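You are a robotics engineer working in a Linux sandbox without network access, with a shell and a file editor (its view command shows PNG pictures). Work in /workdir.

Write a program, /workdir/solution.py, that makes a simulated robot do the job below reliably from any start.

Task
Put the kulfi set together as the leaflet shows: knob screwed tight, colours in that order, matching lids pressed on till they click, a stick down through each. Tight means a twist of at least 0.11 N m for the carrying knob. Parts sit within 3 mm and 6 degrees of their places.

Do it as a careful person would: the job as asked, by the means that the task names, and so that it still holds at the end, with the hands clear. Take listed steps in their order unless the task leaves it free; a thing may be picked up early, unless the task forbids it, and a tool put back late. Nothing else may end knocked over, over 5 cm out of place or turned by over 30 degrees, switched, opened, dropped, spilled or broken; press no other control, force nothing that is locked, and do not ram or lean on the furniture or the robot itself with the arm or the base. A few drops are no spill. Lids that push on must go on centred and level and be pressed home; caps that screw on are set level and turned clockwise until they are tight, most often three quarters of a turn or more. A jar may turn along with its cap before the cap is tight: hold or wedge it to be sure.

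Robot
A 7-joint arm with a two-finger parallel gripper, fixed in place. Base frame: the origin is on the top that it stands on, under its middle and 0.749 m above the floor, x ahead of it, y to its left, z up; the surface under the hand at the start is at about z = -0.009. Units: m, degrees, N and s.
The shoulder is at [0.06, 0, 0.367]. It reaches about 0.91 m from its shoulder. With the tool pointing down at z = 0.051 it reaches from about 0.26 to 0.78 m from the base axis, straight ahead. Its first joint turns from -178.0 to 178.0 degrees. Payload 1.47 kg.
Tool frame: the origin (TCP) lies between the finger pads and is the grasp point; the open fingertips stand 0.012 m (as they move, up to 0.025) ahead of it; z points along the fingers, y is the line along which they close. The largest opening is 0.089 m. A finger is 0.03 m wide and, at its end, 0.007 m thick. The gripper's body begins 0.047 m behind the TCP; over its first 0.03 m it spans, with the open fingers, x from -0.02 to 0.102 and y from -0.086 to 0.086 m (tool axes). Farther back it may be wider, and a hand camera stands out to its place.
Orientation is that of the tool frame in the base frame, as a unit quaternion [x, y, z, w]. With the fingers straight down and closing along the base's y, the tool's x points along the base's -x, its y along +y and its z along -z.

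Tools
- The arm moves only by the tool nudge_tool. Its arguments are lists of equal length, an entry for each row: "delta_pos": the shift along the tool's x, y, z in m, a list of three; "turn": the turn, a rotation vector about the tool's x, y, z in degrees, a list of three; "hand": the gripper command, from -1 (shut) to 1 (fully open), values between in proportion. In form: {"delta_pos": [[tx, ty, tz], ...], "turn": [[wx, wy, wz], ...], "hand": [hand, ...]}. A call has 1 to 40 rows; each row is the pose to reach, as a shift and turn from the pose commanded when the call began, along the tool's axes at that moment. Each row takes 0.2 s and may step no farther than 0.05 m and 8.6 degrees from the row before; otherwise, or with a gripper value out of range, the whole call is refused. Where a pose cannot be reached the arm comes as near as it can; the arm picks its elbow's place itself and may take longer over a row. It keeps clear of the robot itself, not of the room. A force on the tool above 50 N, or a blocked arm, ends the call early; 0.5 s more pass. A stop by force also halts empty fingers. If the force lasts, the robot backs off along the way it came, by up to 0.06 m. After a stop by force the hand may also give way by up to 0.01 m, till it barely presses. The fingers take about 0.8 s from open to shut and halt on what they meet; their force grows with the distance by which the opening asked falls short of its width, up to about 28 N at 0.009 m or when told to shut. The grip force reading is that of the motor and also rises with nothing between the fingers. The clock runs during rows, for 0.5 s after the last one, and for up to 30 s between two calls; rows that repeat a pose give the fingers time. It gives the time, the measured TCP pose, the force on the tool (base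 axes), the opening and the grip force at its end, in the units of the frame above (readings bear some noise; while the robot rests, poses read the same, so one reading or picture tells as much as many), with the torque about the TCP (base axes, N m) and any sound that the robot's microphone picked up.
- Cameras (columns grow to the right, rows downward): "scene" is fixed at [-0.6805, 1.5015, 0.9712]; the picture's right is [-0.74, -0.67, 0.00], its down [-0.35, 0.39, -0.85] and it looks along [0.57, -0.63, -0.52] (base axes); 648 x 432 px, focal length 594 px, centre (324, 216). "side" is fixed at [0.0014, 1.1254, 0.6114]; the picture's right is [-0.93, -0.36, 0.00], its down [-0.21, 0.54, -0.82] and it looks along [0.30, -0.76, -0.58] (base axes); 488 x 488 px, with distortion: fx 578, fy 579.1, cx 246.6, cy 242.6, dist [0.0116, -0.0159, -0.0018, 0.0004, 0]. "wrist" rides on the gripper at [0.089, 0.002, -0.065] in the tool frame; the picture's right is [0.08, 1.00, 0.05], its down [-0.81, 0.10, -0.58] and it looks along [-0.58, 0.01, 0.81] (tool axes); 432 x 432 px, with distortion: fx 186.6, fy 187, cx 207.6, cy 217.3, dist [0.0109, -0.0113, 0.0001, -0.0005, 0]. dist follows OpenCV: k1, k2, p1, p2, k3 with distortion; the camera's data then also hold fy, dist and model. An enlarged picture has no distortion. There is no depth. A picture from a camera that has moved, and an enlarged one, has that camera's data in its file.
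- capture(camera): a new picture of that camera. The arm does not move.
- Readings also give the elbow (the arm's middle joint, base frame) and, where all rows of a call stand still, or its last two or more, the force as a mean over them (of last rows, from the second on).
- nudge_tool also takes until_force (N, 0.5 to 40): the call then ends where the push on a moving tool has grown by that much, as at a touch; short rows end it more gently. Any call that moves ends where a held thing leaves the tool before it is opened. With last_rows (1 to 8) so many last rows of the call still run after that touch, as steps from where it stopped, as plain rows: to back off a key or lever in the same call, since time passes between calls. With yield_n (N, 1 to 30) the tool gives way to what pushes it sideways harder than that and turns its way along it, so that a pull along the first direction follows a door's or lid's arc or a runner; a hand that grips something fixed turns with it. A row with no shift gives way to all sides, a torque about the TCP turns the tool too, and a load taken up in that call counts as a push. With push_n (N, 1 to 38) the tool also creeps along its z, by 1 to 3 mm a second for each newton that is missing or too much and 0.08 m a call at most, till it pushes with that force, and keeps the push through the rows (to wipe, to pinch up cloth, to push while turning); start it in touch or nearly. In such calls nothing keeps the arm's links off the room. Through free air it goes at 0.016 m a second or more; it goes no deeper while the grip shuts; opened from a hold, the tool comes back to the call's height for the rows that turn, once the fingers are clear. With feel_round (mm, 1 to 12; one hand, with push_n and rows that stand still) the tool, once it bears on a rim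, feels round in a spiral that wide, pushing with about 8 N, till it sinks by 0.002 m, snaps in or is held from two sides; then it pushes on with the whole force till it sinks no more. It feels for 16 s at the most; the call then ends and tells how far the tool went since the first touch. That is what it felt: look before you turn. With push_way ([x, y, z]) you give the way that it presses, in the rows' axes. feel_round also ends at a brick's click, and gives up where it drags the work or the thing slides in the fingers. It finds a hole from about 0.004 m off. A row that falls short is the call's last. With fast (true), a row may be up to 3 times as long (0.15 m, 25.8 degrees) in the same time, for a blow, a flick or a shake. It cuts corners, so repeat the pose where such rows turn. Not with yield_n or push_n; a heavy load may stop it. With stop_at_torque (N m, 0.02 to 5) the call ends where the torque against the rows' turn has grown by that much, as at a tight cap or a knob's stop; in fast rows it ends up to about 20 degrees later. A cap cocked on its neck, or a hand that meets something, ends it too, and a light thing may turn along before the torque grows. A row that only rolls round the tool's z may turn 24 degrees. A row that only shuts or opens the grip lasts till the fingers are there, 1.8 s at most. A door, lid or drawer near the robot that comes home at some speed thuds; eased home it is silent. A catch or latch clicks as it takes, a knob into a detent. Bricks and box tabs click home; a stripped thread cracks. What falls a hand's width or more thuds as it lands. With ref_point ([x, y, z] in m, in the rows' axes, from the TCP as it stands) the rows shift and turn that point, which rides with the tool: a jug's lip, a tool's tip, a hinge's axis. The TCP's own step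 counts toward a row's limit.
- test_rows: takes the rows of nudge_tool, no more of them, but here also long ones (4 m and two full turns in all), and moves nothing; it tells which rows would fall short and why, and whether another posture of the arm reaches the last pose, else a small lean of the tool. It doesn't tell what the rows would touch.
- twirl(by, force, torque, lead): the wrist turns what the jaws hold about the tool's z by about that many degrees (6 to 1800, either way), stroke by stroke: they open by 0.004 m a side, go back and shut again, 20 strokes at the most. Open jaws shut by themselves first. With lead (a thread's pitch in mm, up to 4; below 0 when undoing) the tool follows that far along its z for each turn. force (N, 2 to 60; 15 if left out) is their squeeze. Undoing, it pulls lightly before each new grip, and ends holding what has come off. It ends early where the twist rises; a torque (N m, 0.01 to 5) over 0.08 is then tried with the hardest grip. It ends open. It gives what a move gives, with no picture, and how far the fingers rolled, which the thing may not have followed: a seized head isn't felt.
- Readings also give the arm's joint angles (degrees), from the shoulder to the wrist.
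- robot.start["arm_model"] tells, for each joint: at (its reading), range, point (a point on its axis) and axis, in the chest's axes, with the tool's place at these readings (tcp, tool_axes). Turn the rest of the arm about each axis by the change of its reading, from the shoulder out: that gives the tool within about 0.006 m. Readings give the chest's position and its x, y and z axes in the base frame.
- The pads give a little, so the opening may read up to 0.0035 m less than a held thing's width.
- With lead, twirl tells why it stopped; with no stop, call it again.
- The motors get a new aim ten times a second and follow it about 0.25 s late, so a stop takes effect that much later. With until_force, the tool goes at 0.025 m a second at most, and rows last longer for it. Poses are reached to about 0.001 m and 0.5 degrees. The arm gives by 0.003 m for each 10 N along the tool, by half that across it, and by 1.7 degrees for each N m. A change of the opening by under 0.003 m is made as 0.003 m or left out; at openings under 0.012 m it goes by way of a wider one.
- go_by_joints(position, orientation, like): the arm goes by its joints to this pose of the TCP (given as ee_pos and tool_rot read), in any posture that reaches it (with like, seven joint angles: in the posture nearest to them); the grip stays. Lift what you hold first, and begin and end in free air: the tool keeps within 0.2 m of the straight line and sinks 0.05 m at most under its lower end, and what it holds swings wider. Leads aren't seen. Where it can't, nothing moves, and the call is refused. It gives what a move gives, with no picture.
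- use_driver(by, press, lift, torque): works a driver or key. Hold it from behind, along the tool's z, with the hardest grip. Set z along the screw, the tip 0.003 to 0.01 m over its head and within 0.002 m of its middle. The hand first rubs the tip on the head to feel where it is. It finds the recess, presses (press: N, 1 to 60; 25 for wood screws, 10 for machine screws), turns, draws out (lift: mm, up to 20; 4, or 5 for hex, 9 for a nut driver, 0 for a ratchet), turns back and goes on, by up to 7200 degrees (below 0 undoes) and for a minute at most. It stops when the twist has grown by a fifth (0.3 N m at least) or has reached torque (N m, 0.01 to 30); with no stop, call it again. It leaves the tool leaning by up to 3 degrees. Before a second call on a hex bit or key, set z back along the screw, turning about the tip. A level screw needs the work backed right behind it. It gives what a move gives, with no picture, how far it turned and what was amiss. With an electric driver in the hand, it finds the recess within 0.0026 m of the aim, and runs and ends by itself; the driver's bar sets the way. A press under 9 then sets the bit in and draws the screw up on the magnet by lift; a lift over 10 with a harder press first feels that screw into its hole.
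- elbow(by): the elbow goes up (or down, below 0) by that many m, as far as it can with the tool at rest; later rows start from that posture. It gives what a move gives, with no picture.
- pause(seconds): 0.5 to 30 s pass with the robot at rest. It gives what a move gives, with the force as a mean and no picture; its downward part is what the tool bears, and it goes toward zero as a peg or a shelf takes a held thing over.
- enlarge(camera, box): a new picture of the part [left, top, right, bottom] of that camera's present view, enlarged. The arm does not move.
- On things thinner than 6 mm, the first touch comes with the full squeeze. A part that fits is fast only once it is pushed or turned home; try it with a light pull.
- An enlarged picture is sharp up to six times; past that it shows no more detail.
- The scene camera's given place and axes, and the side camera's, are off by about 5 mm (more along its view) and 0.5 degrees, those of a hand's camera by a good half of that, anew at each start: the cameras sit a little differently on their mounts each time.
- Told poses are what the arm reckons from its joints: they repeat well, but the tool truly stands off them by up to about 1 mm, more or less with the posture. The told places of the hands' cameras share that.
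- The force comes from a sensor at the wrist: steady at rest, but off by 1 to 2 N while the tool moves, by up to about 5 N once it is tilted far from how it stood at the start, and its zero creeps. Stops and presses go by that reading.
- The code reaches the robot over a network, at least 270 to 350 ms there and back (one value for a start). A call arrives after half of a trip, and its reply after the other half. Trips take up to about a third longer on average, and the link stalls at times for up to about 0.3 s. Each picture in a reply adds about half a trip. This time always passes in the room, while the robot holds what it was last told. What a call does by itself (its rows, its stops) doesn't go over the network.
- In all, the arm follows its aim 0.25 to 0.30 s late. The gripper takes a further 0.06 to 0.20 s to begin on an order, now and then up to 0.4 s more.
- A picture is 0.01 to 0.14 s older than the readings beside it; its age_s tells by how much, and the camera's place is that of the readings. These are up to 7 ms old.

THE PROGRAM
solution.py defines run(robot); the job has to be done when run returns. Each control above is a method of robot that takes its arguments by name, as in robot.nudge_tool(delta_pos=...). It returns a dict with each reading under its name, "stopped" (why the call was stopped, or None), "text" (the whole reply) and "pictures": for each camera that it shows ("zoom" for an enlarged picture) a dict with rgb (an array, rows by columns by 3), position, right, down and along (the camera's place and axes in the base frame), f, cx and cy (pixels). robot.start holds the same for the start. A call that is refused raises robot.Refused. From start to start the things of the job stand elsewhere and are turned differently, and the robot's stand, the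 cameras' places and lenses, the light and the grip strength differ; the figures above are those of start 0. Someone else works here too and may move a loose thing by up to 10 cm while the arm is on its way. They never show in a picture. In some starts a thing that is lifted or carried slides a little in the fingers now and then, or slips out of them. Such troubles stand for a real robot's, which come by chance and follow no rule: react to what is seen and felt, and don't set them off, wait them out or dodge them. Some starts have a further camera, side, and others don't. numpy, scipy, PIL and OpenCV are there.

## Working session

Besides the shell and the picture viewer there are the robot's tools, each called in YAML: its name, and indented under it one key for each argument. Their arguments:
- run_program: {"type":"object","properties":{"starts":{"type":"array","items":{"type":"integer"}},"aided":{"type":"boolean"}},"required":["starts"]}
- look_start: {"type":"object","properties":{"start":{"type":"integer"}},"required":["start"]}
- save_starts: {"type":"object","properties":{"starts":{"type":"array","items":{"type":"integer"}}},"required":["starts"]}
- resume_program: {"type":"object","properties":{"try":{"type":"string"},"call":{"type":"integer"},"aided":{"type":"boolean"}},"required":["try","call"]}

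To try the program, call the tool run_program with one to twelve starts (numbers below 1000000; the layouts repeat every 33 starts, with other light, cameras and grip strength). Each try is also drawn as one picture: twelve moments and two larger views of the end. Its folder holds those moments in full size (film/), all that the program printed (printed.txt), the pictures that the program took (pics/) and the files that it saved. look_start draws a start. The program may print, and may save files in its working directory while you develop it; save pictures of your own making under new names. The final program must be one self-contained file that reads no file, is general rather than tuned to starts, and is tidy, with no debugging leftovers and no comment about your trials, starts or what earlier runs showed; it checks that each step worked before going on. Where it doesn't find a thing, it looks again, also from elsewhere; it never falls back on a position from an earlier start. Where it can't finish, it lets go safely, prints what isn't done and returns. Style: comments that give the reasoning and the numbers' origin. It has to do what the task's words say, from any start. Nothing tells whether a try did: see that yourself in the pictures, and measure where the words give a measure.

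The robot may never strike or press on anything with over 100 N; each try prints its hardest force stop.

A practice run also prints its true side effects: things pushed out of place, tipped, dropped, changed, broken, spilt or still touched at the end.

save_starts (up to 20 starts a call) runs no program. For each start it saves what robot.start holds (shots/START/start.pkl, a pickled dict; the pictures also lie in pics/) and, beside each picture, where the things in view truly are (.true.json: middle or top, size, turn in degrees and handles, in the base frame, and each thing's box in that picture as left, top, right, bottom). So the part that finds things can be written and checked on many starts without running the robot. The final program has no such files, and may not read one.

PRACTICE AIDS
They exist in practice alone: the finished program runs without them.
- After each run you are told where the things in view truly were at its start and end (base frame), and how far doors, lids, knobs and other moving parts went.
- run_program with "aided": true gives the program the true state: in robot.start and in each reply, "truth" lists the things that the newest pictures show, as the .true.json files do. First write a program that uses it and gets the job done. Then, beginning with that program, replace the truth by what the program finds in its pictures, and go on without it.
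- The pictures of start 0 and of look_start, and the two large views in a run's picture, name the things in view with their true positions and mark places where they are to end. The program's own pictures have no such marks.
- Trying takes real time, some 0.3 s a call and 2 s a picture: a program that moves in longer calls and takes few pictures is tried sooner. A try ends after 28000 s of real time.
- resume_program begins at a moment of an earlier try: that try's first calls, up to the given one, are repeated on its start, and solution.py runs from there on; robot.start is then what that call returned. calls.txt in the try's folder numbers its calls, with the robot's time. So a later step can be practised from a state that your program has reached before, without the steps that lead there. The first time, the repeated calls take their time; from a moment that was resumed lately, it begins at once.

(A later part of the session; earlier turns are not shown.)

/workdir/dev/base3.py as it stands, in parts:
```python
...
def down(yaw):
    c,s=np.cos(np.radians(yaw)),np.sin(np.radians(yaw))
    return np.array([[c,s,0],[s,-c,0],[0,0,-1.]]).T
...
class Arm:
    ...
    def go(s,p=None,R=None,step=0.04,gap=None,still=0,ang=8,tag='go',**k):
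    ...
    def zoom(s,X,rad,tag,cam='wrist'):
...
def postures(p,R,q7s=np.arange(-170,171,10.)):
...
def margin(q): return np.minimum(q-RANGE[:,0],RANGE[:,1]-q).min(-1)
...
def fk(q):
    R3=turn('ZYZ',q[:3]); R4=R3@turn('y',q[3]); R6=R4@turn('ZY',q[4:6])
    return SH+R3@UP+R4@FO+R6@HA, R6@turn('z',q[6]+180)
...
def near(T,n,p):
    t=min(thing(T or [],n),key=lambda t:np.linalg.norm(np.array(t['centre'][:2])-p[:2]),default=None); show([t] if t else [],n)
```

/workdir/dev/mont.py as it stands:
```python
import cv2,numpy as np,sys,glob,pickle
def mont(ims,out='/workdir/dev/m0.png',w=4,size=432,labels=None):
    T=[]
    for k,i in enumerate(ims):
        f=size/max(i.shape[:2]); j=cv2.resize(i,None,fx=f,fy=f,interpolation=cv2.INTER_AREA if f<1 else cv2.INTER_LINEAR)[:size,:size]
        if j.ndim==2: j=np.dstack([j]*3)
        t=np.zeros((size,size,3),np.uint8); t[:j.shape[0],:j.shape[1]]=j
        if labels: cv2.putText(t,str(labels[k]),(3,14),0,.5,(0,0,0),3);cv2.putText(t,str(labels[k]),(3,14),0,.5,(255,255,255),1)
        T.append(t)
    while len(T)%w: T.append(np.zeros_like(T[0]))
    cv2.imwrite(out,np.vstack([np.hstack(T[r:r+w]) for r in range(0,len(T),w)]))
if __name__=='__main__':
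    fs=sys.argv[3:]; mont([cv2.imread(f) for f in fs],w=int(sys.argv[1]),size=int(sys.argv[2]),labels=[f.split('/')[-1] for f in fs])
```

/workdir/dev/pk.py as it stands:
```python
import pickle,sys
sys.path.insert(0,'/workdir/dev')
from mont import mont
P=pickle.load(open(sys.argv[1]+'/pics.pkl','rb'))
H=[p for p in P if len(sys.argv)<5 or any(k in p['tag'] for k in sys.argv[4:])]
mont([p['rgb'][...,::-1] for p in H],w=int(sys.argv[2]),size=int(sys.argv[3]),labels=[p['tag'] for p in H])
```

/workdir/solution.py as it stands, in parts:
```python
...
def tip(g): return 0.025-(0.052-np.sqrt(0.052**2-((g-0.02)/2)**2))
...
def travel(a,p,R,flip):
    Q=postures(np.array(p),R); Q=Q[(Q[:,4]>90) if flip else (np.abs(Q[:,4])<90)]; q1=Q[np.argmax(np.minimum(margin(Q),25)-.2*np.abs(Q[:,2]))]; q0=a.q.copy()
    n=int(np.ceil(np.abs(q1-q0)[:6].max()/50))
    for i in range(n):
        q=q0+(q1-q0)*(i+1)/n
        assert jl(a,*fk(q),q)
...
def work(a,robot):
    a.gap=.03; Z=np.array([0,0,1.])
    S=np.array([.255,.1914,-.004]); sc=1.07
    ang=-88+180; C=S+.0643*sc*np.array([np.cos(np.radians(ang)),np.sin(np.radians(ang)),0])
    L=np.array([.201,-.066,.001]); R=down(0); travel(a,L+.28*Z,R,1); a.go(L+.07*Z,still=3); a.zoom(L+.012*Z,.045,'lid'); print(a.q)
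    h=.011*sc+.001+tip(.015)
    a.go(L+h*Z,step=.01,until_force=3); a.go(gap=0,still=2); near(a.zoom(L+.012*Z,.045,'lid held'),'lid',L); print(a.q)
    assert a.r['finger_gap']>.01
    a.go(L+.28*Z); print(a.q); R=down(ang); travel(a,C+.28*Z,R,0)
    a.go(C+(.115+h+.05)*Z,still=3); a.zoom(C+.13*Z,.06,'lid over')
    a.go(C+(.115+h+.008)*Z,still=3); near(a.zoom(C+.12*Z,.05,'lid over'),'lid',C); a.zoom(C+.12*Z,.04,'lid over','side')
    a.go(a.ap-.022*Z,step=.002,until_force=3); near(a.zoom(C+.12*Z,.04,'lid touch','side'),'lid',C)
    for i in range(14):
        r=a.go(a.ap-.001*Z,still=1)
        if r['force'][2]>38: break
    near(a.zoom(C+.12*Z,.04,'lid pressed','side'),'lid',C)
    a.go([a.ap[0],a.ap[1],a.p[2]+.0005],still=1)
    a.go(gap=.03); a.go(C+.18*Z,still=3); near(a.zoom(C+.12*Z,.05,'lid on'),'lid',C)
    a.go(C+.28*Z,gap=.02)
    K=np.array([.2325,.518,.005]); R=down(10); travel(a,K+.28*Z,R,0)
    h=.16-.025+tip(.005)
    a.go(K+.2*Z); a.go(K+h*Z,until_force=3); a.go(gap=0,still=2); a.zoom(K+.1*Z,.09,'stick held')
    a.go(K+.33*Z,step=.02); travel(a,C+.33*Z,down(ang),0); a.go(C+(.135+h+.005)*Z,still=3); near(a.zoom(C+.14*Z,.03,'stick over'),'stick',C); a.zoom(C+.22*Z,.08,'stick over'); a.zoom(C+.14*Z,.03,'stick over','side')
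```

View /workdir/dev/m0.png

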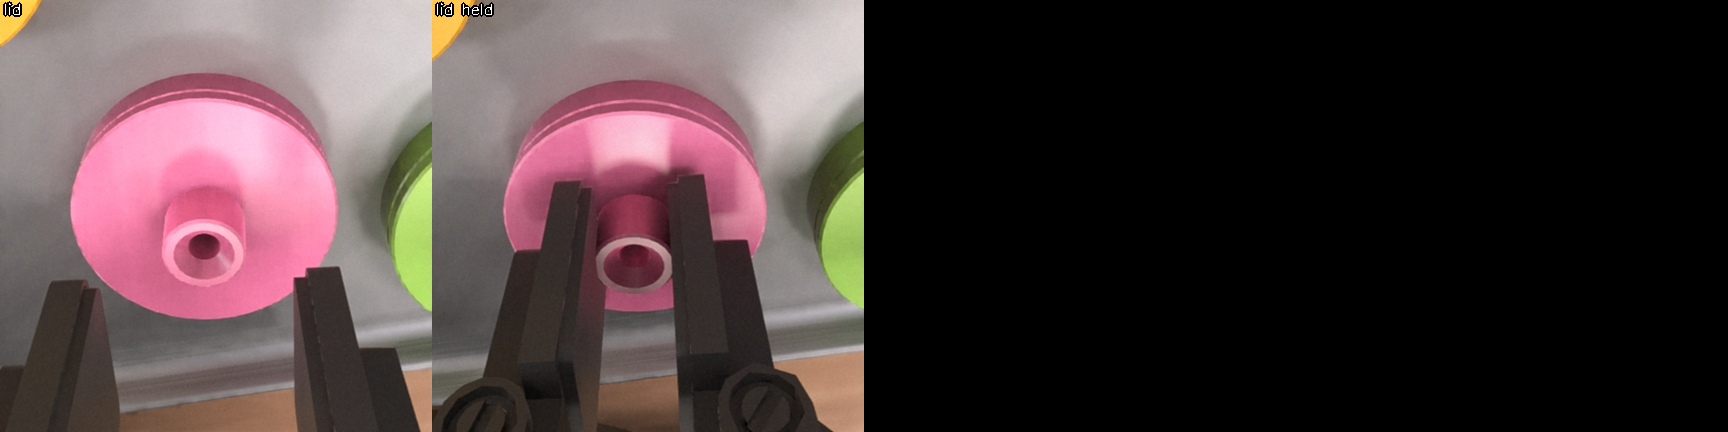

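```bash
cd /workdir/dev && cat > t2.py <<'EOF'
from base3 import *
np.set_printoptions(precision=3,suppress=True,linewidth=200)
Z=np.array([0,0,1.]);S=np.array([.255,.1914,-.004]); sc=1.07
ang=-88+180; C=S+.0643*sc*np.array([np.cos(np.radians(ang)),np.sin(np.radians(ang)),0])
Q=postures(C+.28*Z,down(ang)); Q=Q[np.abs(Q[:,4])<90]; q1=Q[np.argmax(np.minimum(margin(Q),25)-.2*np.abs(Q[:,2]))]
q0=np.array([  45.5,  -48.9,  -39.6 , 155.8,  149.1 , -68.7, -150.9])
for f in np.linspace(0,1,13):
    q=q0+(q1-q0)*f; p,R=fk(q); print(q.round(),p,R[:,2],Rot.from_matrix(R).as_quat())
EOF
python3 t2.py
```

```text
[  46.  -49.  -40.  156.  149.  -69. -151.] [ 0.201 -0.066  0.281] [ 0.001  0.002 -1.   ] [ 1.     0.001  0.    -0.001]
[  46.  -47.  -36.  155.  137.  -58. -142.] [ 0.276 -0.084  0.286] [ 0.271 -0.106 -0.957] [ 0.989 -0.006  0.138  0.052]
[  46.  -45.  -32.  155.  125.  -48. -132.] [ 0.35  -0.083  0.311] [ 0.518 -0.131 -0.845] [0.96  0.013 0.269 0.072]
[  47.  -43.  -29.  154.  112.  -38. -123.] [ 0.416 -0.058  0.349] [ 0.71  -0.064 -0.701] [0.92  0.058 0.382 0.059]
[  47.  -41.  -25.  154.  100.  -27. -114.] [ 0.464 -0.008  0.39 ] [ 0.821  0.08  -0.565] [0.876 0.126 0.466 0.021]
[  47.  -39.  -22.  153.   88.  -17. -105.] [0.488 0.061 0.424] [ 0.84   0.271 -0.47 ] [ 0.831  0.211  0.513 -0.033]
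[ 48. -37. -18. 153.  75.  -7. -95.] [0.487 0.139 0.443] [ 0.768  0.464 -0.441] [ 0.791  0.307  0.521 -0.092]
[ 48. -35. -14. 152.  63.   4. -86.] [0.463 0.213 0.442] [ 0.625  0.614 -0.482] [ 0.759  0.406  0.488 -0.143]
[ 48. -33. -11. 152.  51.  14. -77.] [0.42  0.273 0.423] [ 0.44   0.682 -0.584] [ 0.735  0.501  0.42  -0.177]
[ 49. -31.  -7. 151.  39.  24. -68.] [0.369 0.309 0.388] [ 0.252  0.646 -0.72 ] [ 0.719  0.586  0.326 -0.184]
[ 49. -29.  -4. 151.  26.  35. -58.] [0.318 0.317 0.346] [ 0.099  0.505 -0.858] [ 0.709  0.653  0.215 -0.158]
[ 50. -27.  -0. 151.  14.  45. -49.] [0.277 0.299 0.306] [ 0.01   0.277 -0.961] [ 0.702  0.698  0.102 -0.096]
[ 50. -25.   3. 150.   2.  55. -40.] [0.253 0.26  0.276] [ 0.  0. -1.] [0.695 0.719 0.    0.   ]
```

View /workdir/runs/014_start8/film.png

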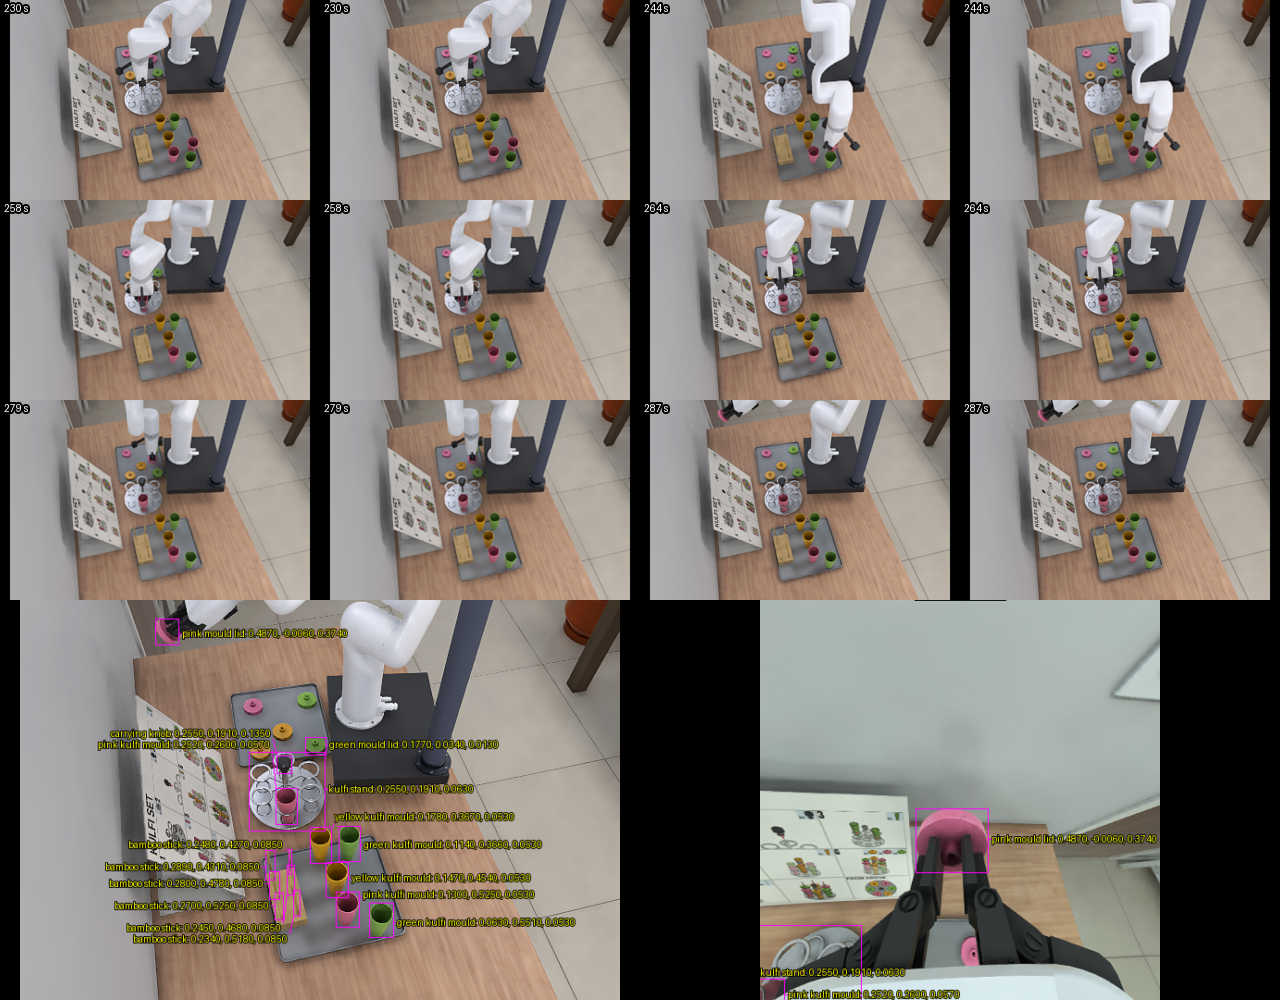

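```bash
cd /workdir && tail -4 runs/014_start8/calls.txt; python3 - <<'EOF'
s=open('solution.py').read()
i=s.index("    L=np.array([.201"); j=s.index("R=down(ang); travel(a,C+.28*Z,R,0)")
s=s[:i]+"    a.gap=0; h=.011*sc+.001+tip(.015)+.0026\n    "+s[j:]
s=s.replace("R=down(ang); travel(a,C+.28*Z,R,0)","R=down(ang-60); travel(a,C+.28*Z,R,1)").replace("K+.28*Z,R,0","K+.28*Z,R,1").replace("down(ang),0)","down(ang-60),1)")
open('solution.py','w').write(s)
EOF
```

```text
122 280.7 s nudge_tool
123 281.0 s enlarge
124 284.3 s nudge_tool
125 286.4 s go_by_joints
```

resume_program:
  try: "014_start8"
  call: 124
  aided: true

```text
start 8: the program ran to its end; ended at 347 s after 47 calls; force stops 0; side effects: kulfi stick is still touched; picture: runs/015_start8/film.png
truly, at the start (base frame, m): kulfi stand middle [0.255, 0.191, 0.063], turned -88.0 degrees; green kulfi mould middle [0.063, 0.551, 0.053], turned 15.0 degrees; bamboo stick middle [0.289, 0.431, 0.085], turned -79.0 degrees; pink kulfi mould middle [0.13, 0.525, 0.053], turned -9.0 degrees; bamboo stick middle [0.248, 0.427, 0.085], turned -110.0 degrees; yellow kulfi mould middle [0.147, 0.454, 0.053], turned 11.0 degrees; bamboo stick middle [0.28, 0.478, 0.085], turned -49.0 degrees; green kulfi mould middle [0.114, 0.366, 0.053], turned -65.0 degrees; bamboo stick middle [0.245, 0.468, 0.085], turned -96.0 degrees; pink kulfi mould middle [0.045, 0.487, 0.053], turned -164.0 degrees; bamboo stick middle [0.27, 0.525, 0.085], turned -77.0 degrees; yellow kulfi mould middle [0.178, 0.367, 0.053], turned 142.0 degrees; bamboo stick middle [0.234, 0.518, 0.085], turned -56.0 degrees; carrying knob middle [0.364, -0.015, 0.02], turned 99.0 degrees; green mould lid middle [0.177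, 0.034, 0.013], turned 42.0 degrees; pink mould lid middle [0.201, -0.066, 0.013], turned -117.0 degrees
truly, at the end (base frame, m): kulfi stand middle [0.255, 0.191, 0.063], turned -88.0 degrees; green kulfi mould middle [0.063, 0.551, 0.053], turned 15.0 degrees; bamboo stick middle [0.289, 0.43, 0.085], turned -78.0 degrees; pink kulfi mould middle [0.13, 0.525, 0.053], turned -9.0 degrees; bamboo stick middle [0.248, 0.426, 0.085], turned -110.0 degrees; yellow kulfi mould middle [0.147, 0.454, 0.053], turned 11.0 degrees; bamboo stick middle [0.28, 0.478, 0.085], turned -49.0 degrees; green kulfi mould middle [0.114, 0.366, 0.053], turned -65.0 degrees; bamboo stick middle [0.245, 0.468, 0.085], turned -96.0 degrees; pink kulfi mould middle [0.253, 0.259, 0.057], turned 152.0 degrees; bamboo stick middle [0.27, 0.524, 0.085], turned -77.0 degrees; yellow kulfi mould middle [0.178, 0.367, 0.053], turned 142.0 degrees; bamboo stick middle [0.254, 0.26, 0.215], turned -35.0 degrees; carrying knob middle [0.255, 0.191, 0.135], turned 126.0 degrees; green mould lid middle [0.177, 0.034, 0.013], turned 42.0 degrees; pink mould lid middle [0.253, 0.259, 0.113], turned -81.0 degrees
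0.3, 0.05] M [0.06, -0.02, -0.01] gap 0.0301 0.1  
go t 323.3 p [252.8 259.2 175.4] err [ 0.2 -1.  -0.6] [ 0.    0.   -0.03] F [-0.62, -0.59, 0.42] M [0.08, -0.03, -0.01] gap 0.0301 0.1  
   TRUE pink mould lid [0.253, 0.259, 0.113] -81.0 0 [0.101, 0.125]
go t 325.2 p [252.3 259.8 276.7] err [-0.3 -0.4  0.7] [ 0.28 -0.16  0.  ] F [-0.3, 0.0, 0.0] M [0.02, -0.03, -0.01] gap 0.0198 0.0  
jump t 327.1 p [281.9 402.5 287.6] err [-0.3  0.4  0.1] [-0.23  0.14  0.25] F [-0.4, 0.0, -0.3] M [0.02, -0.04, 0.0] gap 0.0198 0.1  
   like [  22.   45.   60.   81.  151.  -75. -114.] got [  21.9   45.8   61.4   81.1  150.   -75.7 -113.6]
jump t 329.1 p [232.5 518.3 285.3] err [-0.   0.3  0.3] [-0.11 -0.01 -0.02] F [-0.2, -0.4, 0.3] M [0.05, -0.01, 0.0] gap 0.0198 0.1  
   like [  64.   58.   25.   39.  159.  -86. -110.] got [  63.6   58.7   29.2   38.2  155.3  -87.  -108.8]
go t 330.5 p [232.5 517.9 205.5] err [ 0.  -0.1  0.5] [-0.    0.   -0.02] F [-0.3, -0.2, 0.3] M [0.04, -0.03, 0.0] gap 0.0198 0.1  
go{'until_force': 3} t 333.0 p [232.5 517.8 164.3] err [ 0.  -0.2 -0.2] [-0.12  0.1  -0.02] F [-0.3, -0.3, 0.1] M [0.04, -0.04, 0.0] gap 0.0198 0.1  
go t 334.8 p [232.5 517.8 164.6] err [ 0.  -0.2  0.1] [-0.11 -0.01 -0.02] F [-0.25, -0.25, 0.19] M [0.05, -0.03, 0.0] gap 0.0051 26.7  
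go t 338.1 p [232.1 516.3 315.3] err [ -0.4  -1.7 -19.7] [ 0.23  0.02 -0.13] F [-0.4, -0.1, -0.1] M [0.02, -0.04, 0.0] gap 0.0051 26.7  {'out of reach, approached as far as the arm can': 'row 9 (row 9: joint 6 at its end (1 is at the shoulder); short by 0.02 m and 0.0 degrees)'}
jump t 339.7 p [161.6 495.5 443.9] err [0.1 0.2 0.3] [-0.   -0.03  0.02] F [-0.6, -0.3, 0.2] M [0.01, -0.07, -0.01] gap 0.0051 26.3  
   like [  95.   34.   -4.   56.  150.  -86. -116.] got [  92.5   34.4    2.3   55.9  146.7  -87.3 -114.8]
jump t 341.7 p [226.4 375.5 509.8] err [ 0.2  0.3 -0.2] [-0.02  0.28 -0.11] F [-0.3, -0.2, -0.1] M [0.02, -0.04, -0.01] gap 0.0051 26.4  
   like [ 125.    5.  -44.   86.  152.  -77. -123.] got [ 118.8    5.2  -36.8   86.3  151.9  -77.4 -122.7]
jump t 344.1 p [252.3 260.2 325.8] err [-0.3  0.  -0.2] [ 0.14 -0.08  0.05] F [-0.2, -0.4, 0.2] M [0.05, -0.03, -0.01] gap 0.0051 26.3  
   like [ 155.  -23.  -84.  117.  155.  -68. -130.] got [ 155.1  -26.7  -81.4  118.   151.4  -68.7 -126.3]
go t 345.8 p [252.7 260.  295.4] err [ 0.1 -0.2 -0.1] [-0.   -0.   -0.06] F [-0.1, -0.11, -0.38] M [0.06, 0.01, 0.01] gap 0.0051 26.4  
   TRUE bamboo stick [0.254, 0.26, 0.215] -35.0 2 [0.135, 0.295]
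```

```bash
cd /workdir && d=$(ls -d runs/* | tail -1); grep -v "^jump" $d/printed.txt | cut -c1-230 | head -26; python3 dev/pk.py $d 5 380
```

```text
   like [  24.  -22.    5.  145.  148.  -67. -141.] got [  25.6  -22.3    3.5  145.2  147.2  -67.1 -139.7]
   like [   2.    4.   49.  134.  146.  -65. -130.] got [  10.9    4.1   40.   134.   146.9  -64.9 -130.9]
   like [ -19.   31.   93.  124.  145.  -63. -120.] got [ -19.2   31.9   93.9  123.7  143.9  -63.8 -118.7]
go t 293.7 p [252.1 260.  201.1] err [-0.5 -0.2 -0.2] [-0.08 -0.14 -0.06] F [-0.15, -0.1, -0.65] M [0.05, -0.01, 0.0] gap 0.0147 28.1  
go t 296.1 p [252.4 260.  159.2] err [-0.2 -0.2 -0.1] [-0.08 -0.14 -0.06] F [-0.19, -0.06, -0.3] M [0.04, -0.04, -0.01] gap 0.0147 27.6  
   TRUE pink mould lid [0.253, 0.26, 0.131] -83.0 1 [0.118, 0.144]
go{'until_force': 3} t 300.0 p [252.9 260.6 142.8] err [0.3 0.4 5.5] [-0.08 -0.14 -0.06] F [-0.4, -0.2, 0.9] M [0.08, -0.04, 0.0] gap 0.0147 27.8 stopped in row 10: the force on the tool changed by as much as was asked; the comman
   TRUE pink mould lid [0.253, 0.26, 0.115] -83.0 1 [0.102, 0.127]
go t 301.8 p [252.9 260.7 142.7] err [0.  0.1 0.9] [0.11 0.03 0.  ] F [-0.7, -0.2, 2.6] M [0.07, -0.04, 0.0] gap 0.0147 27.5  
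go t 303.1 p [253.  260.4 142.6] err [ 0.1 -0.2  1.8] [0.11 0.03 0.  ] F [-0.4, 0.0, 5.2] M [0.08, 0.01, -0.01] gap 0.0147 28.0  
go t 304.3 p [253.1 261.  142.5] err [0.2 0.4 2.7] [0. 0. 0.] F [-0.6, -0.8, 8.2] M [0.05, 0.02, -0.01] gap 0.0147 28.0  
go t 305.6 p [253.4 261.1 142.4] err [0.5 0.5 3.6] [0.11 0.03 0.  ] F [-0.7, -0.6, 10.8] M [0.06, 0.04, 0.0] gap 0.0147 27.2  
go t 306.9 p [253.2 261.4 142.5] err [0.3 0.8 4.7] [ 0.14 -0.08  0.  ] F [-0.5, -0.7, 13.0] M [0.03, 0.04, 0.0] gap 0.0147 27.7  
go t 308.1 p [253.3 261.5 142.5] err [0.4 0.9 5.7] [ 0.14 -0.08  0.  ] F [-0.4, -0.4, 12.9] M [-0.01, 0.05, -0.01] gap 0.0147 27.9  
go t 309.4 p [252.9 261.9 142.4] err [0.  1.3 6.6] [ 0.03 -0.11 -0.03] F [-0.8, -1.1, 15.8] M [0.02, -0.07, 0.0] gap 0.0147 27.6  
go t 310.7 p [253.3 261.1 141.2] err [0.4 0.5 6.4] [ 0.14 -0.08 -0.03] F [-0.7, -1.0, 15.7] M [0.07, -0.01, -0.01] gap 0.0147 28.1  {'heard': 'snap'}
go t 311.9 p [253.  261.6 141.1] err [0.1 1.  7.3] [ 0.06 -0.22  0.  ] F [-0.7, -1.4, 18.4] M [0.0, -0.05, -0.01] gap 0.0147 28.0  
go t 313.1 p [253.  261.6 141. ] err [0.1 1.  8.2] [ 0.09 -0.33  0.11] F [-0.5, -1.0, 20.9] M [0.0, -0.05, -0.02] gap 0.0147 27.8  
go t 314.5 p [253.2 261.8 140.3] err [0.3 1.2 8.5] [ 0.09 -0.33  0.11] F [-0.6, -1.1, 21.1] M [0.03, -0.05, -0.03] gap 0.0147 28.0  
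go t 315.8 p [253.6 261.8 139.1] err [0.7 1.2 8.3] [ 0.09 -0.33  0.11] F [-0.7, -1.4, 21.4] M [0.07, -0.05, -0.01] gap 0.0147 27.8  
go t 317.2 p [253.7 261.8 139. ] err [0.8 1.2 9.2] [ 0.09 -0.33  0.11] F [-1.0, -1.4, 23.6] M [0.01, 0.0, -0.02] gap 0.0147 27.9  
go t 318.4 p [253.6 261.8 139. ] err [ 0.7  1.2 10.2] [ 0.06 -0.22  0.11] F [-1.3, -1.9, 26.4] M [-0.01, 0.04, -0.01] gap 0.0147 27.9  
   TRUE pink mould lid [0.254, 0.261, 0.113] -81.0 0 [0.1, 0.125]
go t 320.1 p [252.9 260.1 139.4] err [ 0.  -0.5 -0.1] [ 0.    0.   -0.03] F [-0.3, -0.4, 0.4] M [0.12, -0.06, -0.01] gap 0.0147 27.8  
go t 321.7 p [252.8 260.1 139.4] err [-0.1 -0.5 -0.1] [ 0.    0.   -0.03] F [-0.21, -0.3, 0.05] M [0.06, -0.02, -0.01] gap 0.0301 0.1  
go t 323.3 p [252.8 259.2 175.4] err [ 0.2 -1.  -0.6] [ 0.    0.   -0.03] F [-0.62, -0.59, 0.42] M [0.08, -0.03, -0.01] gap 0.0301 0.1  
```

View /workdir/dev/m0.png

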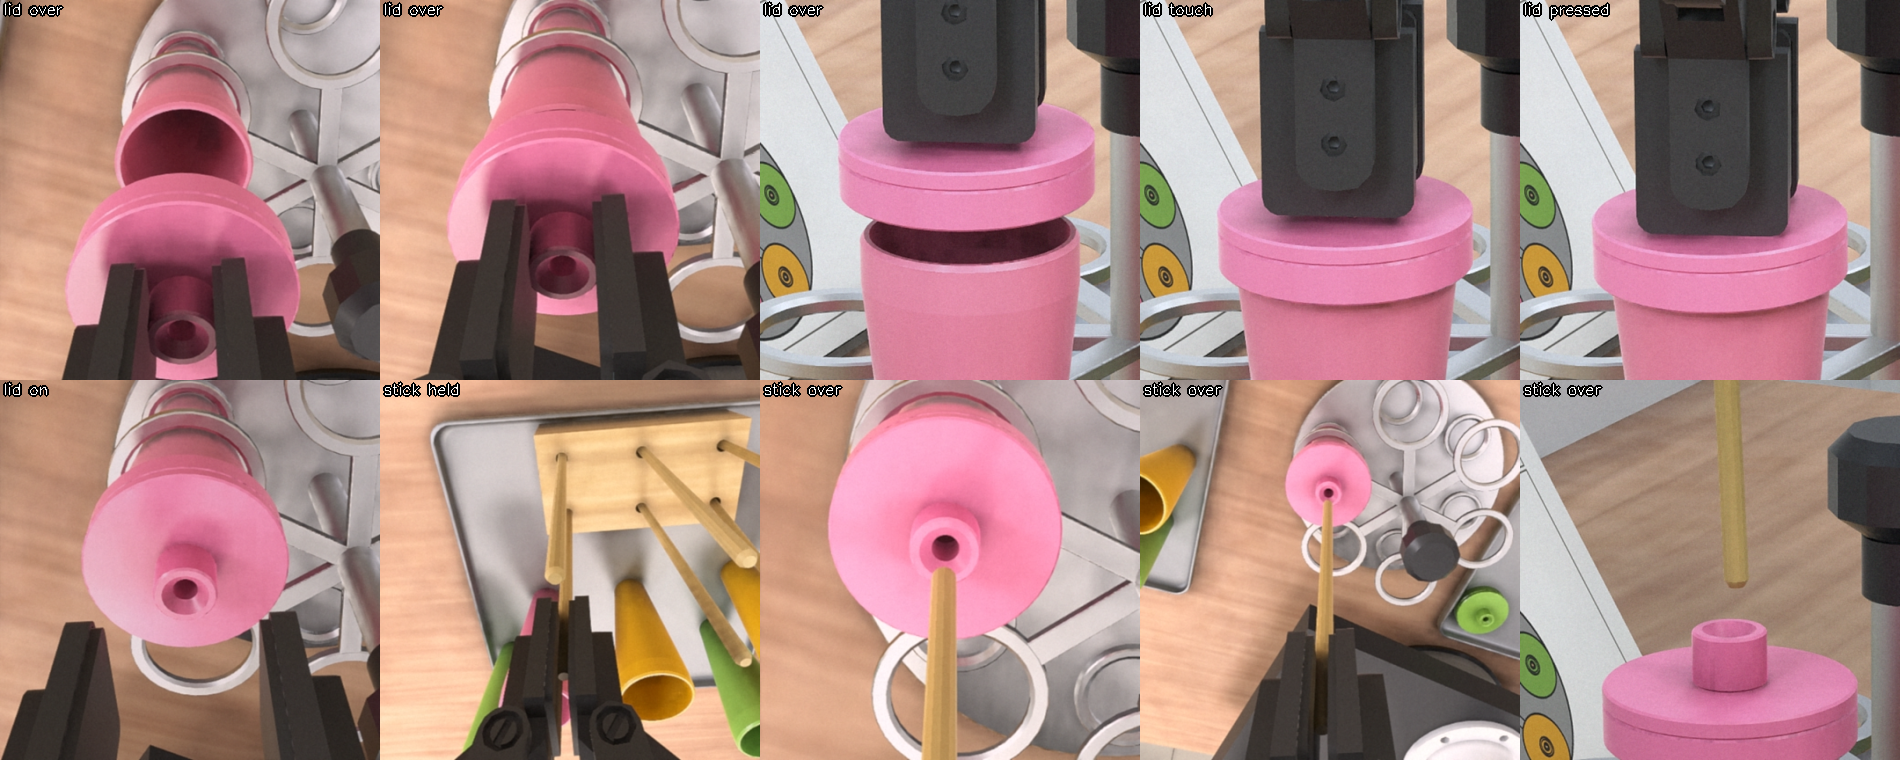

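```bash
cd /workdir && tail -1 runs/015_start8/calls.txt; grep -n "296.1 s" runs/015_start8/calls.txt; cat dev/base3.py > solution.py; cat >> solution.py <<'EOF'
def work(a,robot):
    a.gap=0; Z=np.array([0,0,1.]); C=np.array([.253,.259,0])
    for d in (.01,.01,.01,.02,.02,.02,.02,.03):
        r=a.go(a.ap-d*Z,step=.004,until_force=4)
        near(a.zoom(C+.14*Z,.05,'stick in','side'),'stick',C)
        if r['stopped']: break
    a.go(still=2)
    a.go(gap=.02); a.go(a.ap+.05*Z,still=2); T=a.zoom(C+.13*Z,.05,'stick in'); near(T,'stick',C); near(T,'lid',C); near(T,'kulfi mould',C)
EOF
```

```text
171 347.2 s enlarge
133:133 296.1 s nudge_tool
```

resume_program:
  try: "015_start8"
  call: 171
  aided: true

```text
start 8: the program ran to its end; ended at 372 s after 23 calls; force stops 0; side effects: none; picture: runs/016_start8/film.png
truly, at the start (base frame, m): kulfi stand middle [0.255, 0.191, 0.063], turned -88.0 degrees; green kulfi mould middle [0.063, 0.551, 0.053], turned 15.0 degrees; bamboo stick middle [0.289, 0.431, 0.085], turned -79.0 degrees; pink kulfi mould middle [0.13, 0.525, 0.053], turned -9.0 degrees; bamboo stick middle [0.248, 0.427, 0.085], turned -110.0 degrees; yellow kulfi mould middle [0.147, 0.454, 0.053], turned 11.0 degrees; bamboo stick middle [0.28, 0.478, 0.085], turned -49.0 degrees; green kulfi mould middle [0.114, 0.366, 0.053], turned -65.0 degrees; bamboo stick middle [0.245, 0.468, 0.085], turned -96.0 degrees; pink kulfi mould middle [0.045, 0.487, 0.053], turned -164.0 degrees; bamboo stick middle [0.27, 0.525, 0.085], turned -77.0 degrees; yellow kulfi mould middle [0.178, 0.367, 0.053], turned 142.0 degrees; bamboo stick middle [0.234, 0.518, 0.085], turned -56.0 degrees; carrying knob middle [0.364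, -0.015, 0.02], turned 99.0 degrees; green mould lid middle [0.177, 0.034, 0.013], turned 42.0 degrees; pink mould lid middle [0.201, -0.066, 0.013], turned -117.0 degrees
truly, at the end (base frame, m): kulfi stand middle [0.255, 0.191, 0.063], turned -88.0 degrees; green kulfi mould middle [0.063, 0.551, 0.053], turned 15.0 degrees; bamboo stick middle [0.289, 0.43, 0.085], turned -78.0 degrees; pink kulfi mould middle [0.13, 0.525, 0.053], turned -9.0 degrees; bamboo stick middle [0.248, 0.426, 0.085], turned -110.0 degrees; yellow kulfi mould middle [0.147, 0.454, 0.053], turned 11.0 degrees; bamboo stick middle [0.28, 0.478, 0.085], turned -49.0 degrees; green kulfi mould middle [0.114, 0.366, 0.053], turned -65.0 degrees; bamboo stick middle [0.245, 0.468, 0.085], turned -96.0 degrees; pink kulfi mould middle [0.253, 0.259, 0.057], turned 152.0 degrees; bamboo stick middle [0.27, 0.524, 0.085], turned -77.0 degrees; yellow kulfi mould middle [0.178, 0.367, 0.053], turned 142.0 degrees; bamboo stick middle [0.253, 0.259, 0.089], turned -36.0 degrees; carrying knob middle [0.255, 0.191, 0.135], turned 126.0 degrees; green mould lid middle [0.177, 0.034, 0.013], turned 42.0 degrees; pink mould lid middle [0.253, 0.259, 0.113], turned -82.0 degrees
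go{'until_force': 4} t 350.4 p [252.4 259.9 285.7] err [-0.3  0.   0.2] [ 0.    0.   -0.14] F [-0.3, -0.5, 0.0] M [0.07, -0.03, 0.0] gap 0.0051 26.4  
   TRUE bamboo stick [0.253, 0.26, 0.205] -35.0 2 [0.125, 0.286]
go{'until_force': 4} t 352.3 p [252.7 260.  275.5] err [0.  0.1 0. ] [0. 0. 0.] F [-0.3, -0.3, 0.1] M [0.05, -0.05, 0.01] gap 0.0051 25.7  
   TRUE bamboo stick [0.254, 0.26, 0.195] -35.0 2 [0.115, 0.275]
go{'until_force': 4} t 354.2 p [252.5 259.8 265.4] err [-0.2 -0.1 -0.1] [0. 0. 0.] F [-0.1, -0.2, -0.1] M [0.04, -0.01, 0.0] gap 0.0051 26.1  
   TRUE bamboo stick [0.254, 0.26, 0.185] -35.0 2 [0.105, 0.265]
go{'until_force': 4} t 356.6 p [252.8 260.1 245.5] err [0.1 0.2 0. ] [0. 0. 0.] F [-0.2, -0.3, 0.0] M [0.04, -0.02, -0.01] gap 0.0051 26.4  
   TRUE bamboo stick [0.254, 0.26, 0.165] -35.0 2 [0.085, 0.245]
go{'until_force': 4} t 358.9 p [252.5 260.2 225.9] err [-0.2  0.3  0.4] [0. 0. 0.] F [-0.3, -0.1, 0.1] M [0.01, -0.04, 0.0] gap 0.0051 26.3  
   TRUE bamboo stick [0.254, 0.26, 0.145] -35.0 2 [0.065, 0.225]
go{'until_force': 4} t 361.2 p [252.6 260.3 205.1] err [-0.1  0.4 -0.4] [0. 0. 0.] F [-0.2, 0.0, 0.1] M [0.0, -0.02, 0.0] gap 0.0051 26.4  
   TRUE bamboo stick [0.253, 0.26, 0.125] -35.0 2 [0.045, 0.205]
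go{'until_force': 4} t 363.6 p [252.5 260.4 185.4] err [-0.2  0.5 -0.1] [0. 0. 0.] F [-0.1, 0.0, -0.1] M [0.0, 0.0, 0.0] gap 0.0051 26.6  
   TRUE bamboo stick [0.253, 0.26, 0.105] -35.0 2 [0.025, 0.185]
go{'until_force': 4} t 366.1 p [252.9 260.3 169.8] err [ 0.2  0.4 14.3] [ 0.    0.   -0.14] F [-0.4, -0.3, 1.3] M [0.0, -0.05, 0.01] gap 0.0051 26.9 stopped in row 6: the force on the tool changed by as much as was asked; the commanded pos 
   TRUE bamboo stick [0.254, 0.26, 0.089] -36.0 2 [0.009, 0.169]
go t 368.0 p [252.8 260.2 169.8] err [-0.1 -0.1  0. ] [0. 0. 0.] F [-0.38, -0.12, 0.15] M [0.02, -0.05, 0.0] gap 0.0051 26.8  
go t 369.5 p [252.8 260.2 169.8] err [-0.1 -0.1  0. ] [0. 0. 0.] F [-0.39, -0.07, -0.01] M [0.0, -0.07, 0.01] gap 0.0198 0.0  
go t 371.1 p [252.3 259.9 219.7] err [-0.6 -0.4 -0.1] [0.   0.   0.14] F [-0.46, -0.32, 0.32] M [0.05, -0.04, 0.0] gap 0.0198 0.1  
   TRUE bamboo stick [0.253, 0.259, 0.089] -36.0 1 [0.009, 0.169]
   TRUE pink mould lid [0.253, 0.259, 0.113] -82.0 0 [0.101, 0.125]
   TRUE pink kulfi mould [0.253, 0.259, 0.057] 152.0 0 [0.005, 0.109]
```

```bash
cd /workdir && cat dev/base3.py > solution.py; cat >> solution.py <<'EOF'
def work(a,robot):
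    a.gap=0; Z=np.array([0,0,1.]); p=a.ap.copy(); R=a.aR.copy(); lid=a.r['finger_gap']<.02
    say=a.say; a.say=lambda t:None
    for d in ([(1,0),(2,0),(-2,0),(0,2),(0,-3),(3,0),(-4,0),(0,0)] if lid else [(1,0),(-1.5,0),(0,2),(0,-1.5),(2.5,0),(-3.5,0),(0,0)]):
        q=p+np.r_[d,0]/1000
        a.go(q,R); a.go(q-.022*Z,R,step=.002,until_force=3); say(str(d)); near(a.zoom(q-.03*Z,.05,'on','side'),'lid' if lid else 'knob',q)
        if d!=(0,0): a.go(q,R,step=.005,until_force=6); say('   up')
    a.go(gap=.05); a.go(p+.05*Z,still=5); near(a.zoom(q-.03*Z,.05,'on','side'),'lid' if lid else 'knob',q)
EOF
```

```text
(no output)
```

resume_program:
  try: "015_start8"
  call: 133
  aided: true

```text
start 8: the program ran to its end; ended at 344 s after 37 calls; force stops 0; side effects: none; picture: runs/017_start8/film.png
truly, at the start (base frame, m): kulfi stand middle [0.255, 0.191, 0.063], turned -88.0 degrees; green kulfi mould middle [0.063, 0.551, 0.053], turned 15.0 degrees; bamboo stick middle [0.289, 0.431, 0.085], turned -79.0 degrees; pink kulfi mould middle [0.13, 0.525, 0.053], turned -9.0 degrees; bamboo stick middle [0.248, 0.427, 0.085], turned -110.0 degrees; yellow kulfi mould middle [0.147, 0.454, 0.053], turned 11.0 degrees; bamboo stick middle [0.28, 0.478, 0.085], turned -49.0 degrees; green kulfi mould middle [0.114, 0.366, 0.053], turned -65.0 degrees; bamboo stick middle [0.245, 0.468, 0.085], turned -96.0 degrees; pink kulfi mould middle [0.045, 0.487, 0.053], turned -164.0 degrees; bamboo stick middle [0.27, 0.525, 0.085], turned -77.0 degrees; yellow kulfi mould middle [0.178, 0.367, 0.053], turned 142.0 degrees; bamboo stick middle [0.234, 0.518, 0.085], turned -56.0 degrees; carrying knob middle [0.364, -0.015, 0.02], turned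 99.0 degrees; green mould lid middle [0.177, 0.034, 0.013], turned 42.0 degrees; pink mould lid middle [0.201, -0.066, 0.013], turned -117.0 degrees
truly, at the end (base frame, m): kulfi stand middle [0.255, 0.191, 0.063], turned -88.0 degrees; green kulfi mould middle [0.063, 0.551, 0.053], turned 15.0 degrees; bamboo stick middle [0.289, 0.431, 0.085], turned -79.0 degrees; pink kulfi mould middle [0.13, 0.525, 0.053], turned -9.0 degrees; bamboo stick middle [0.248, 0.427, 0.085], turned -110.0 degrees; yellow kulfi mould middle [0.147, 0.454, 0.053], turned 11.0 degrees; bamboo stick middle [0.28, 0.478, 0.085], turned -49.0 degrees; green kulfi mould middle [0.114, 0.366, 0.053], turned -65.0 degrees; bamboo stick middle [0.245, 0.468, 0.085], turned -96.0 degrees; pink kulfi mould middle [0.252, 0.259, 0.057], turned 151.0 degrees; bamboo stick middle [0.27, 0.525, 0.085], turned -77.0 degrees; yellow kulfi mould middle [0.178, 0.367, 0.053], turned 142.0 degrees; bamboo stick middle [0.234, 0.518, 0.085], turned -56.0 degrees; carrying knob middle [0.255, 0.191, 0.135], turned 126.0 degrees; green mould lid middle [0.177, 0.034, 0.013], turned 42.0 degrees; pink mould lid middle [0.252, 0.259, 0.114], turned -82.0 degrees
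[254.8 260.6 159.6] err [0.3 0.4 0.4] [0. 0. 0.] F [-0.4, -0.3, -0.3] M [0.06, -0.04, 0.0] gap 0.0147 27.7  
(-2, 0) t 312.8 p [251.2 260.4 143.2] err [0. 0. 0.] [0. 0. 0.] F [-0.2, -0.4, 0.8] M [0.06, -0.04, 0.0] gap 0.0147 27.7 stopped in row 10: the force on the tool changed by as much as was asked; the commanded po 
   TRUE pink mould lid [0.252, 0.26, 0.115] -82.0 1 [0.102, 0.128]
   up t 314.9 p [249.9 260.3 159.1] err [-0.6  0.1 -0.1] [0. 0. 0.] F [-0.3, -0.2, -0.4] M [0.03, -0.03, 0.0] gap 0.0147 27.9  
(0, 2) t 318.3 p [252.1 262.1 148.4] err [0. 0. 0.] [0. 0. 0.] F [-0.4, -0.4, 0.0] M [0.05, -0.05, 0.0] gap 0.0147 28.0 stopped in row 8: the force on the tool changed by as much as was asked; the commanded pos 
   TRUE pink mould lid [0.253, 0.261, 0.12] -82.0 2 [0.107, 0.133]
   up t 320.3 p [252.  262.4 159.5] err [-0.5  0.2  0.3] [0. 0. 0.] F [-0.4, -0.5, -0.1] M [0.08, -0.05, -0.01] gap 0.0147 28.2  
(0, -3) t 323.5 p [252.9 257.6 150. ] err [0. 0. 0.] [0. 0. 0.] F [-0.2, -0.4, 0.2] M [0.06, -0.02, -0.01] gap 0.0147 27.9 stopped in row 7: the force on the tool changed by as much as was asked; the commanded pos 
   TRUE pink mould lid [0.253, 0.257, 0.122] -82.0 2 [0.108, 0.135]
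   up t 325.2 p [252.4 256.8 159.8] err [-0.1 -0.4  0.6] [0. 0. 0.] F [-0.2, -0.4, -0.5] M [0.06, -0.02, 0.0] gap 0.0147 28.0  
(3, 0) t 328.4 p [254.9 259.6 149.9] err [0. 0. 0.] [0. 0. 0.] F [-0.3, -0.3, 0.7] M [0.07, -0.01, 0.0] gap 0.0147 28.0 stopped in row 7: the force on the tool changed by as much as was asked; the commanded pos 
   TRUE pink mould lid [0.255, 0.259, 0.121] -82.0 2 [0.108, 0.135]
   up t 330.1 p [256.2 260.3 159.4] err [0.7 0.1 0.2] [0. 0. 0.] F [-0.3, -0.1, 0.0] M [0.02, -0.03, -0.01] gap 0.0147 27.8  
(-4, 0) t 333.4 p [249.3 260.8 148.5] err [0. 0. 0.] [0. 0. 0.] F [-0.3, -0.3, 0.2] M [0.04, -0.04, 0.0] gap 0.0147 28.1 stopped in row 7: the force on the tool changed by as much as was asked; the commanded pos 
   TRUE pink mould lid [0.25, 0.26, 0.12] -82.0 1 [0.107, 0.133]
   up t 335.3 p [247.9 260.2 158.7] err [-0.6  0.  -0.5] [0. 0. 0.] F [-0.2, -0.3, -0.1] M [0.04, -0.01, -0.01] gap 0.0147 27.6  
(0, 0) t 339.2 p [252.4 259.8 142.9] err [0. 0. 0.] [0. 0. 0.] F [-0.5, 0.1, 1.3] M [0.03, -0.04, -0.01] gap 0.0147 27.5 stopped in row 10: the force on the tool changed by as much as was asked; the commanded po 
   TRUE pink mould lid [0.253, 0.259, 0.115] -82.0 1 [0.102, 0.128]
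   TRUE pink mould lid [0.252, 0.259, 0.114] -82.0 0 [0.102, 0.127]
```

resume_program:
  try: "009_start8"
  call: 21
  aided: true

```text
start 8: the program ran to its end; ended at 88 s after 33 calls; force stops 0; side effects: none; picture: runs/018_start8/film.png
truly, at the start (base frame, m): kulfi stand middle [0.255, 0.191, 0.063], turned -88.0 degrees; green kulfi mould middle [0.063, 0.551, 0.053], turned 15.0 degrees; bamboo stick middle [0.289, 0.431, 0.085], turned -79.0 degrees; pink kulfi mould middle [0.13, 0.525, 0.053], turned -9.0 degrees; bamboo stick middle [0.248, 0.427, 0.085], turned -110.0 degrees; yellow kulfi mould middle [0.147, 0.454, 0.053], turned 11.0 degrees; bamboo stick middle [0.28, 0.478, 0.085], turned -49.0 degrees; green kulfi mould middle [0.114, 0.366, 0.053], turned -65.0 degrees; bamboo stick middle [0.245, 0.468, 0.085], turned -96.0 degrees; pink kulfi mould middle [0.045, 0.487, 0.053], turned -164.0 degrees; bamboo stick middle [0.27, 0.525, 0.085], turned -77.0 degrees; yellow kulfi mould middle [0.178, 0.367, 0.053], turned 142.0 degrees; bamboo stick middle [0.234, 0.518, 0.085], turned -56.0 degrees; carrying knob middle [0.364, -0.015, 0.02], turned 99.0 degrees; green mould lid middle [0.177, 0.034, 0.013], turned 42.0 degrees; pink mould lid middle [0.201, -0.066, 0.013], turned -117.0 degrees
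truly, at the end (base frame, m): kulfi stand middle [0.254, 0.19, 0.063], turned -87.0 degrees; green kulfi mould middle [0.063, 0.551, 0.053], turned 15.0 degrees; bamboo stick middle [0.289, 0.431, 0.085], turned -79.0 degrees; pink kulfi mould middle [0.13, 0.525, 0.053], turned -9.0 degrees; bamboo stick middle [0.248, 0.427, 0.085], turned -110.0 degrees; yellow kulfi mould middle [0.147, 0.454, 0.053], turned 11.0 degrees; bamboo stick middle [0.28, 0.478, 0.085], turned -49.0 degrees; green kulfi mould middle [0.114, 0.366, 0.053], turned -65.0 degrees; bamboo stick middle [0.245, 0.468, 0.085], turned -96.0 degrees; pink kulfi mould middle [0.045, 0.487, 0.053], turned -164.0 degrees; bamboo stick middle [0.27, 0.525, 0.085], turned -77.0 degrees; yellow kulfi mould middle [0.178, 0.367, 0.053], turned 142.0 degrees; bamboo stick middle [0.234, 0.518, 0.085], turned -56.0 degrees; carrying knob middle [0.254, 0.19, 0.142], turned 148.0 degrees; green mould lid middle [0.177, 0.034, 0.013], turned 42.0 degrees; pink mould lid middle [0.201, -0.066, 0.013], turned -117.0 degrees
: the force on the tool changed by as much as was asked; the commanded pos 
(-1.5, 0) t 58.0 p [255.7 192.5 174.2] err [0. 0. 0.] [0. 0. 0.] F [-0.2, -0.6, 0.9] M [-0.02, 0.03, -0.01] gap 0.0333 27.7 stopped in row 6: the force on the tool changed by as much as was asked; the commanded pos 
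   TRUE carrying knob [0.256, 0.192, 0.148] 148.0 0 [0.129, 0.167]
   up t 59.7 p [253.7 190.6 182.3] err [-0.1 -0.1 -0.1] [-0.15  0.06  0.  ] F [-0.3, 0.0, -0.3] M [-0.01, -0.05, -0.02] gap 0.0333 27.1  
(0, 2) t 63.0 p [255.5 192.3 173. ] err [0. 0. 0.] [0. 0. 0.] F [-0.6, -0.5, 0.6] M [-0.03, 0.01, 0.0] gap 0.0333 27.5 stopped in row 6: the force on the tool changed by as much as was asked; the commanded pos 
   TRUE carrying knob [0.255, 0.192, 0.147] 148.0 1 [0.127, 0.166]
   up t 64.7 p [255.6 192.6 183.1] err [ 0.3 -0.1  0.7] [-0.06 -0.15  0.11] F [-0.5, 0.2, -0.1] M [-0.03, -0.06, -0.02] gap 0.0333 27.7  
(0, -1.5) t 68.0 p [255.1 189.9 172.8] err [0. 0. 0.] [0. 0. 0.] F [-0.5, 0.5, 0.4] M [0.0, 0.03, 0.0] gap 0.0333 27.4 stopped in row 7: the force on the tool changed by as much as was asked; the commanded pos 
   TRUE carrying knob [0.255, 0.19, 0.146] 148.0 0 [0.127, 0.166]
   up t 69.7 p [255.6 188.7 182.9] err [ 0.3 -0.5  0.5] [-0.06 -0.15  0.11] F [-0.1, 0.0, 0.1] M [-0.01, -0.01, -0.01] gap 0.0333 27.5  
(2.5, 0) t 72.8 p [258.1 190.1 174. ] err [0. 0. 0.] [0. 0. 0.] F [-0.5, 0.2, 0.6] M [-0.01, -0.01, 0.01] gap 0.0333 27.7 stopped in row 6: the force on the tool changed by as much as was asked; the commanded pos 
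   TRUE carrying knob [0.258, 0.19, 0.148] 148.0 0 [0.129, 0.167]
   up t 74.5 p [257.9 190.8 182.5] err [0.1 0.1 0.1] [-0.32 -0.13 -0.26] F [-0.2, -0.5, -0.3] M [0.06, -0.03, 0.0] gap 0.0333 28.0  
(-3.5, 0) t 77.8 p [252.3 191.1 173.5] err [0. 0. 0.] [0. 0. 0.] F [0.5, -0.3, 0.2] M [-0.02, -0.06, -0.01] gap 0.0333 27.3 stopped in row 7: the force on the tool changed by as much as was asked; the commanded pos 
   TRUE carrying knob [0.253, 0.191, 0.147] 147.0 1 [0.128, 0.167]
   up t 79.6 p [250.8 190.9 182.5] err [-1.   0.2  0.1] [ 0.19 -0.17 -0.11] F [0.0, -0.2, -0.1] M [0.02, 0.02, 0.0] gap 0.0333 27.4  
(0, 0) t 83.2 p [254.2 190.5 167.9] err [0. 0. 0.] [0. 0. 0.] F [0.0, 0.3, 0.5] M [0.01, -0.01, -0.01] gap 0.0333 27.5 stopped in row 9: the force on the tool changed by as much as was asked; the commanded pos 
   TRUE carrying knob [0.254, 0.19, 0.142] 148.0 0 [0.122, 0.161]
   TRUE carrying knob [0.254, 0.19, 0.142] 148.0 0 [0.122, 0.161]
```

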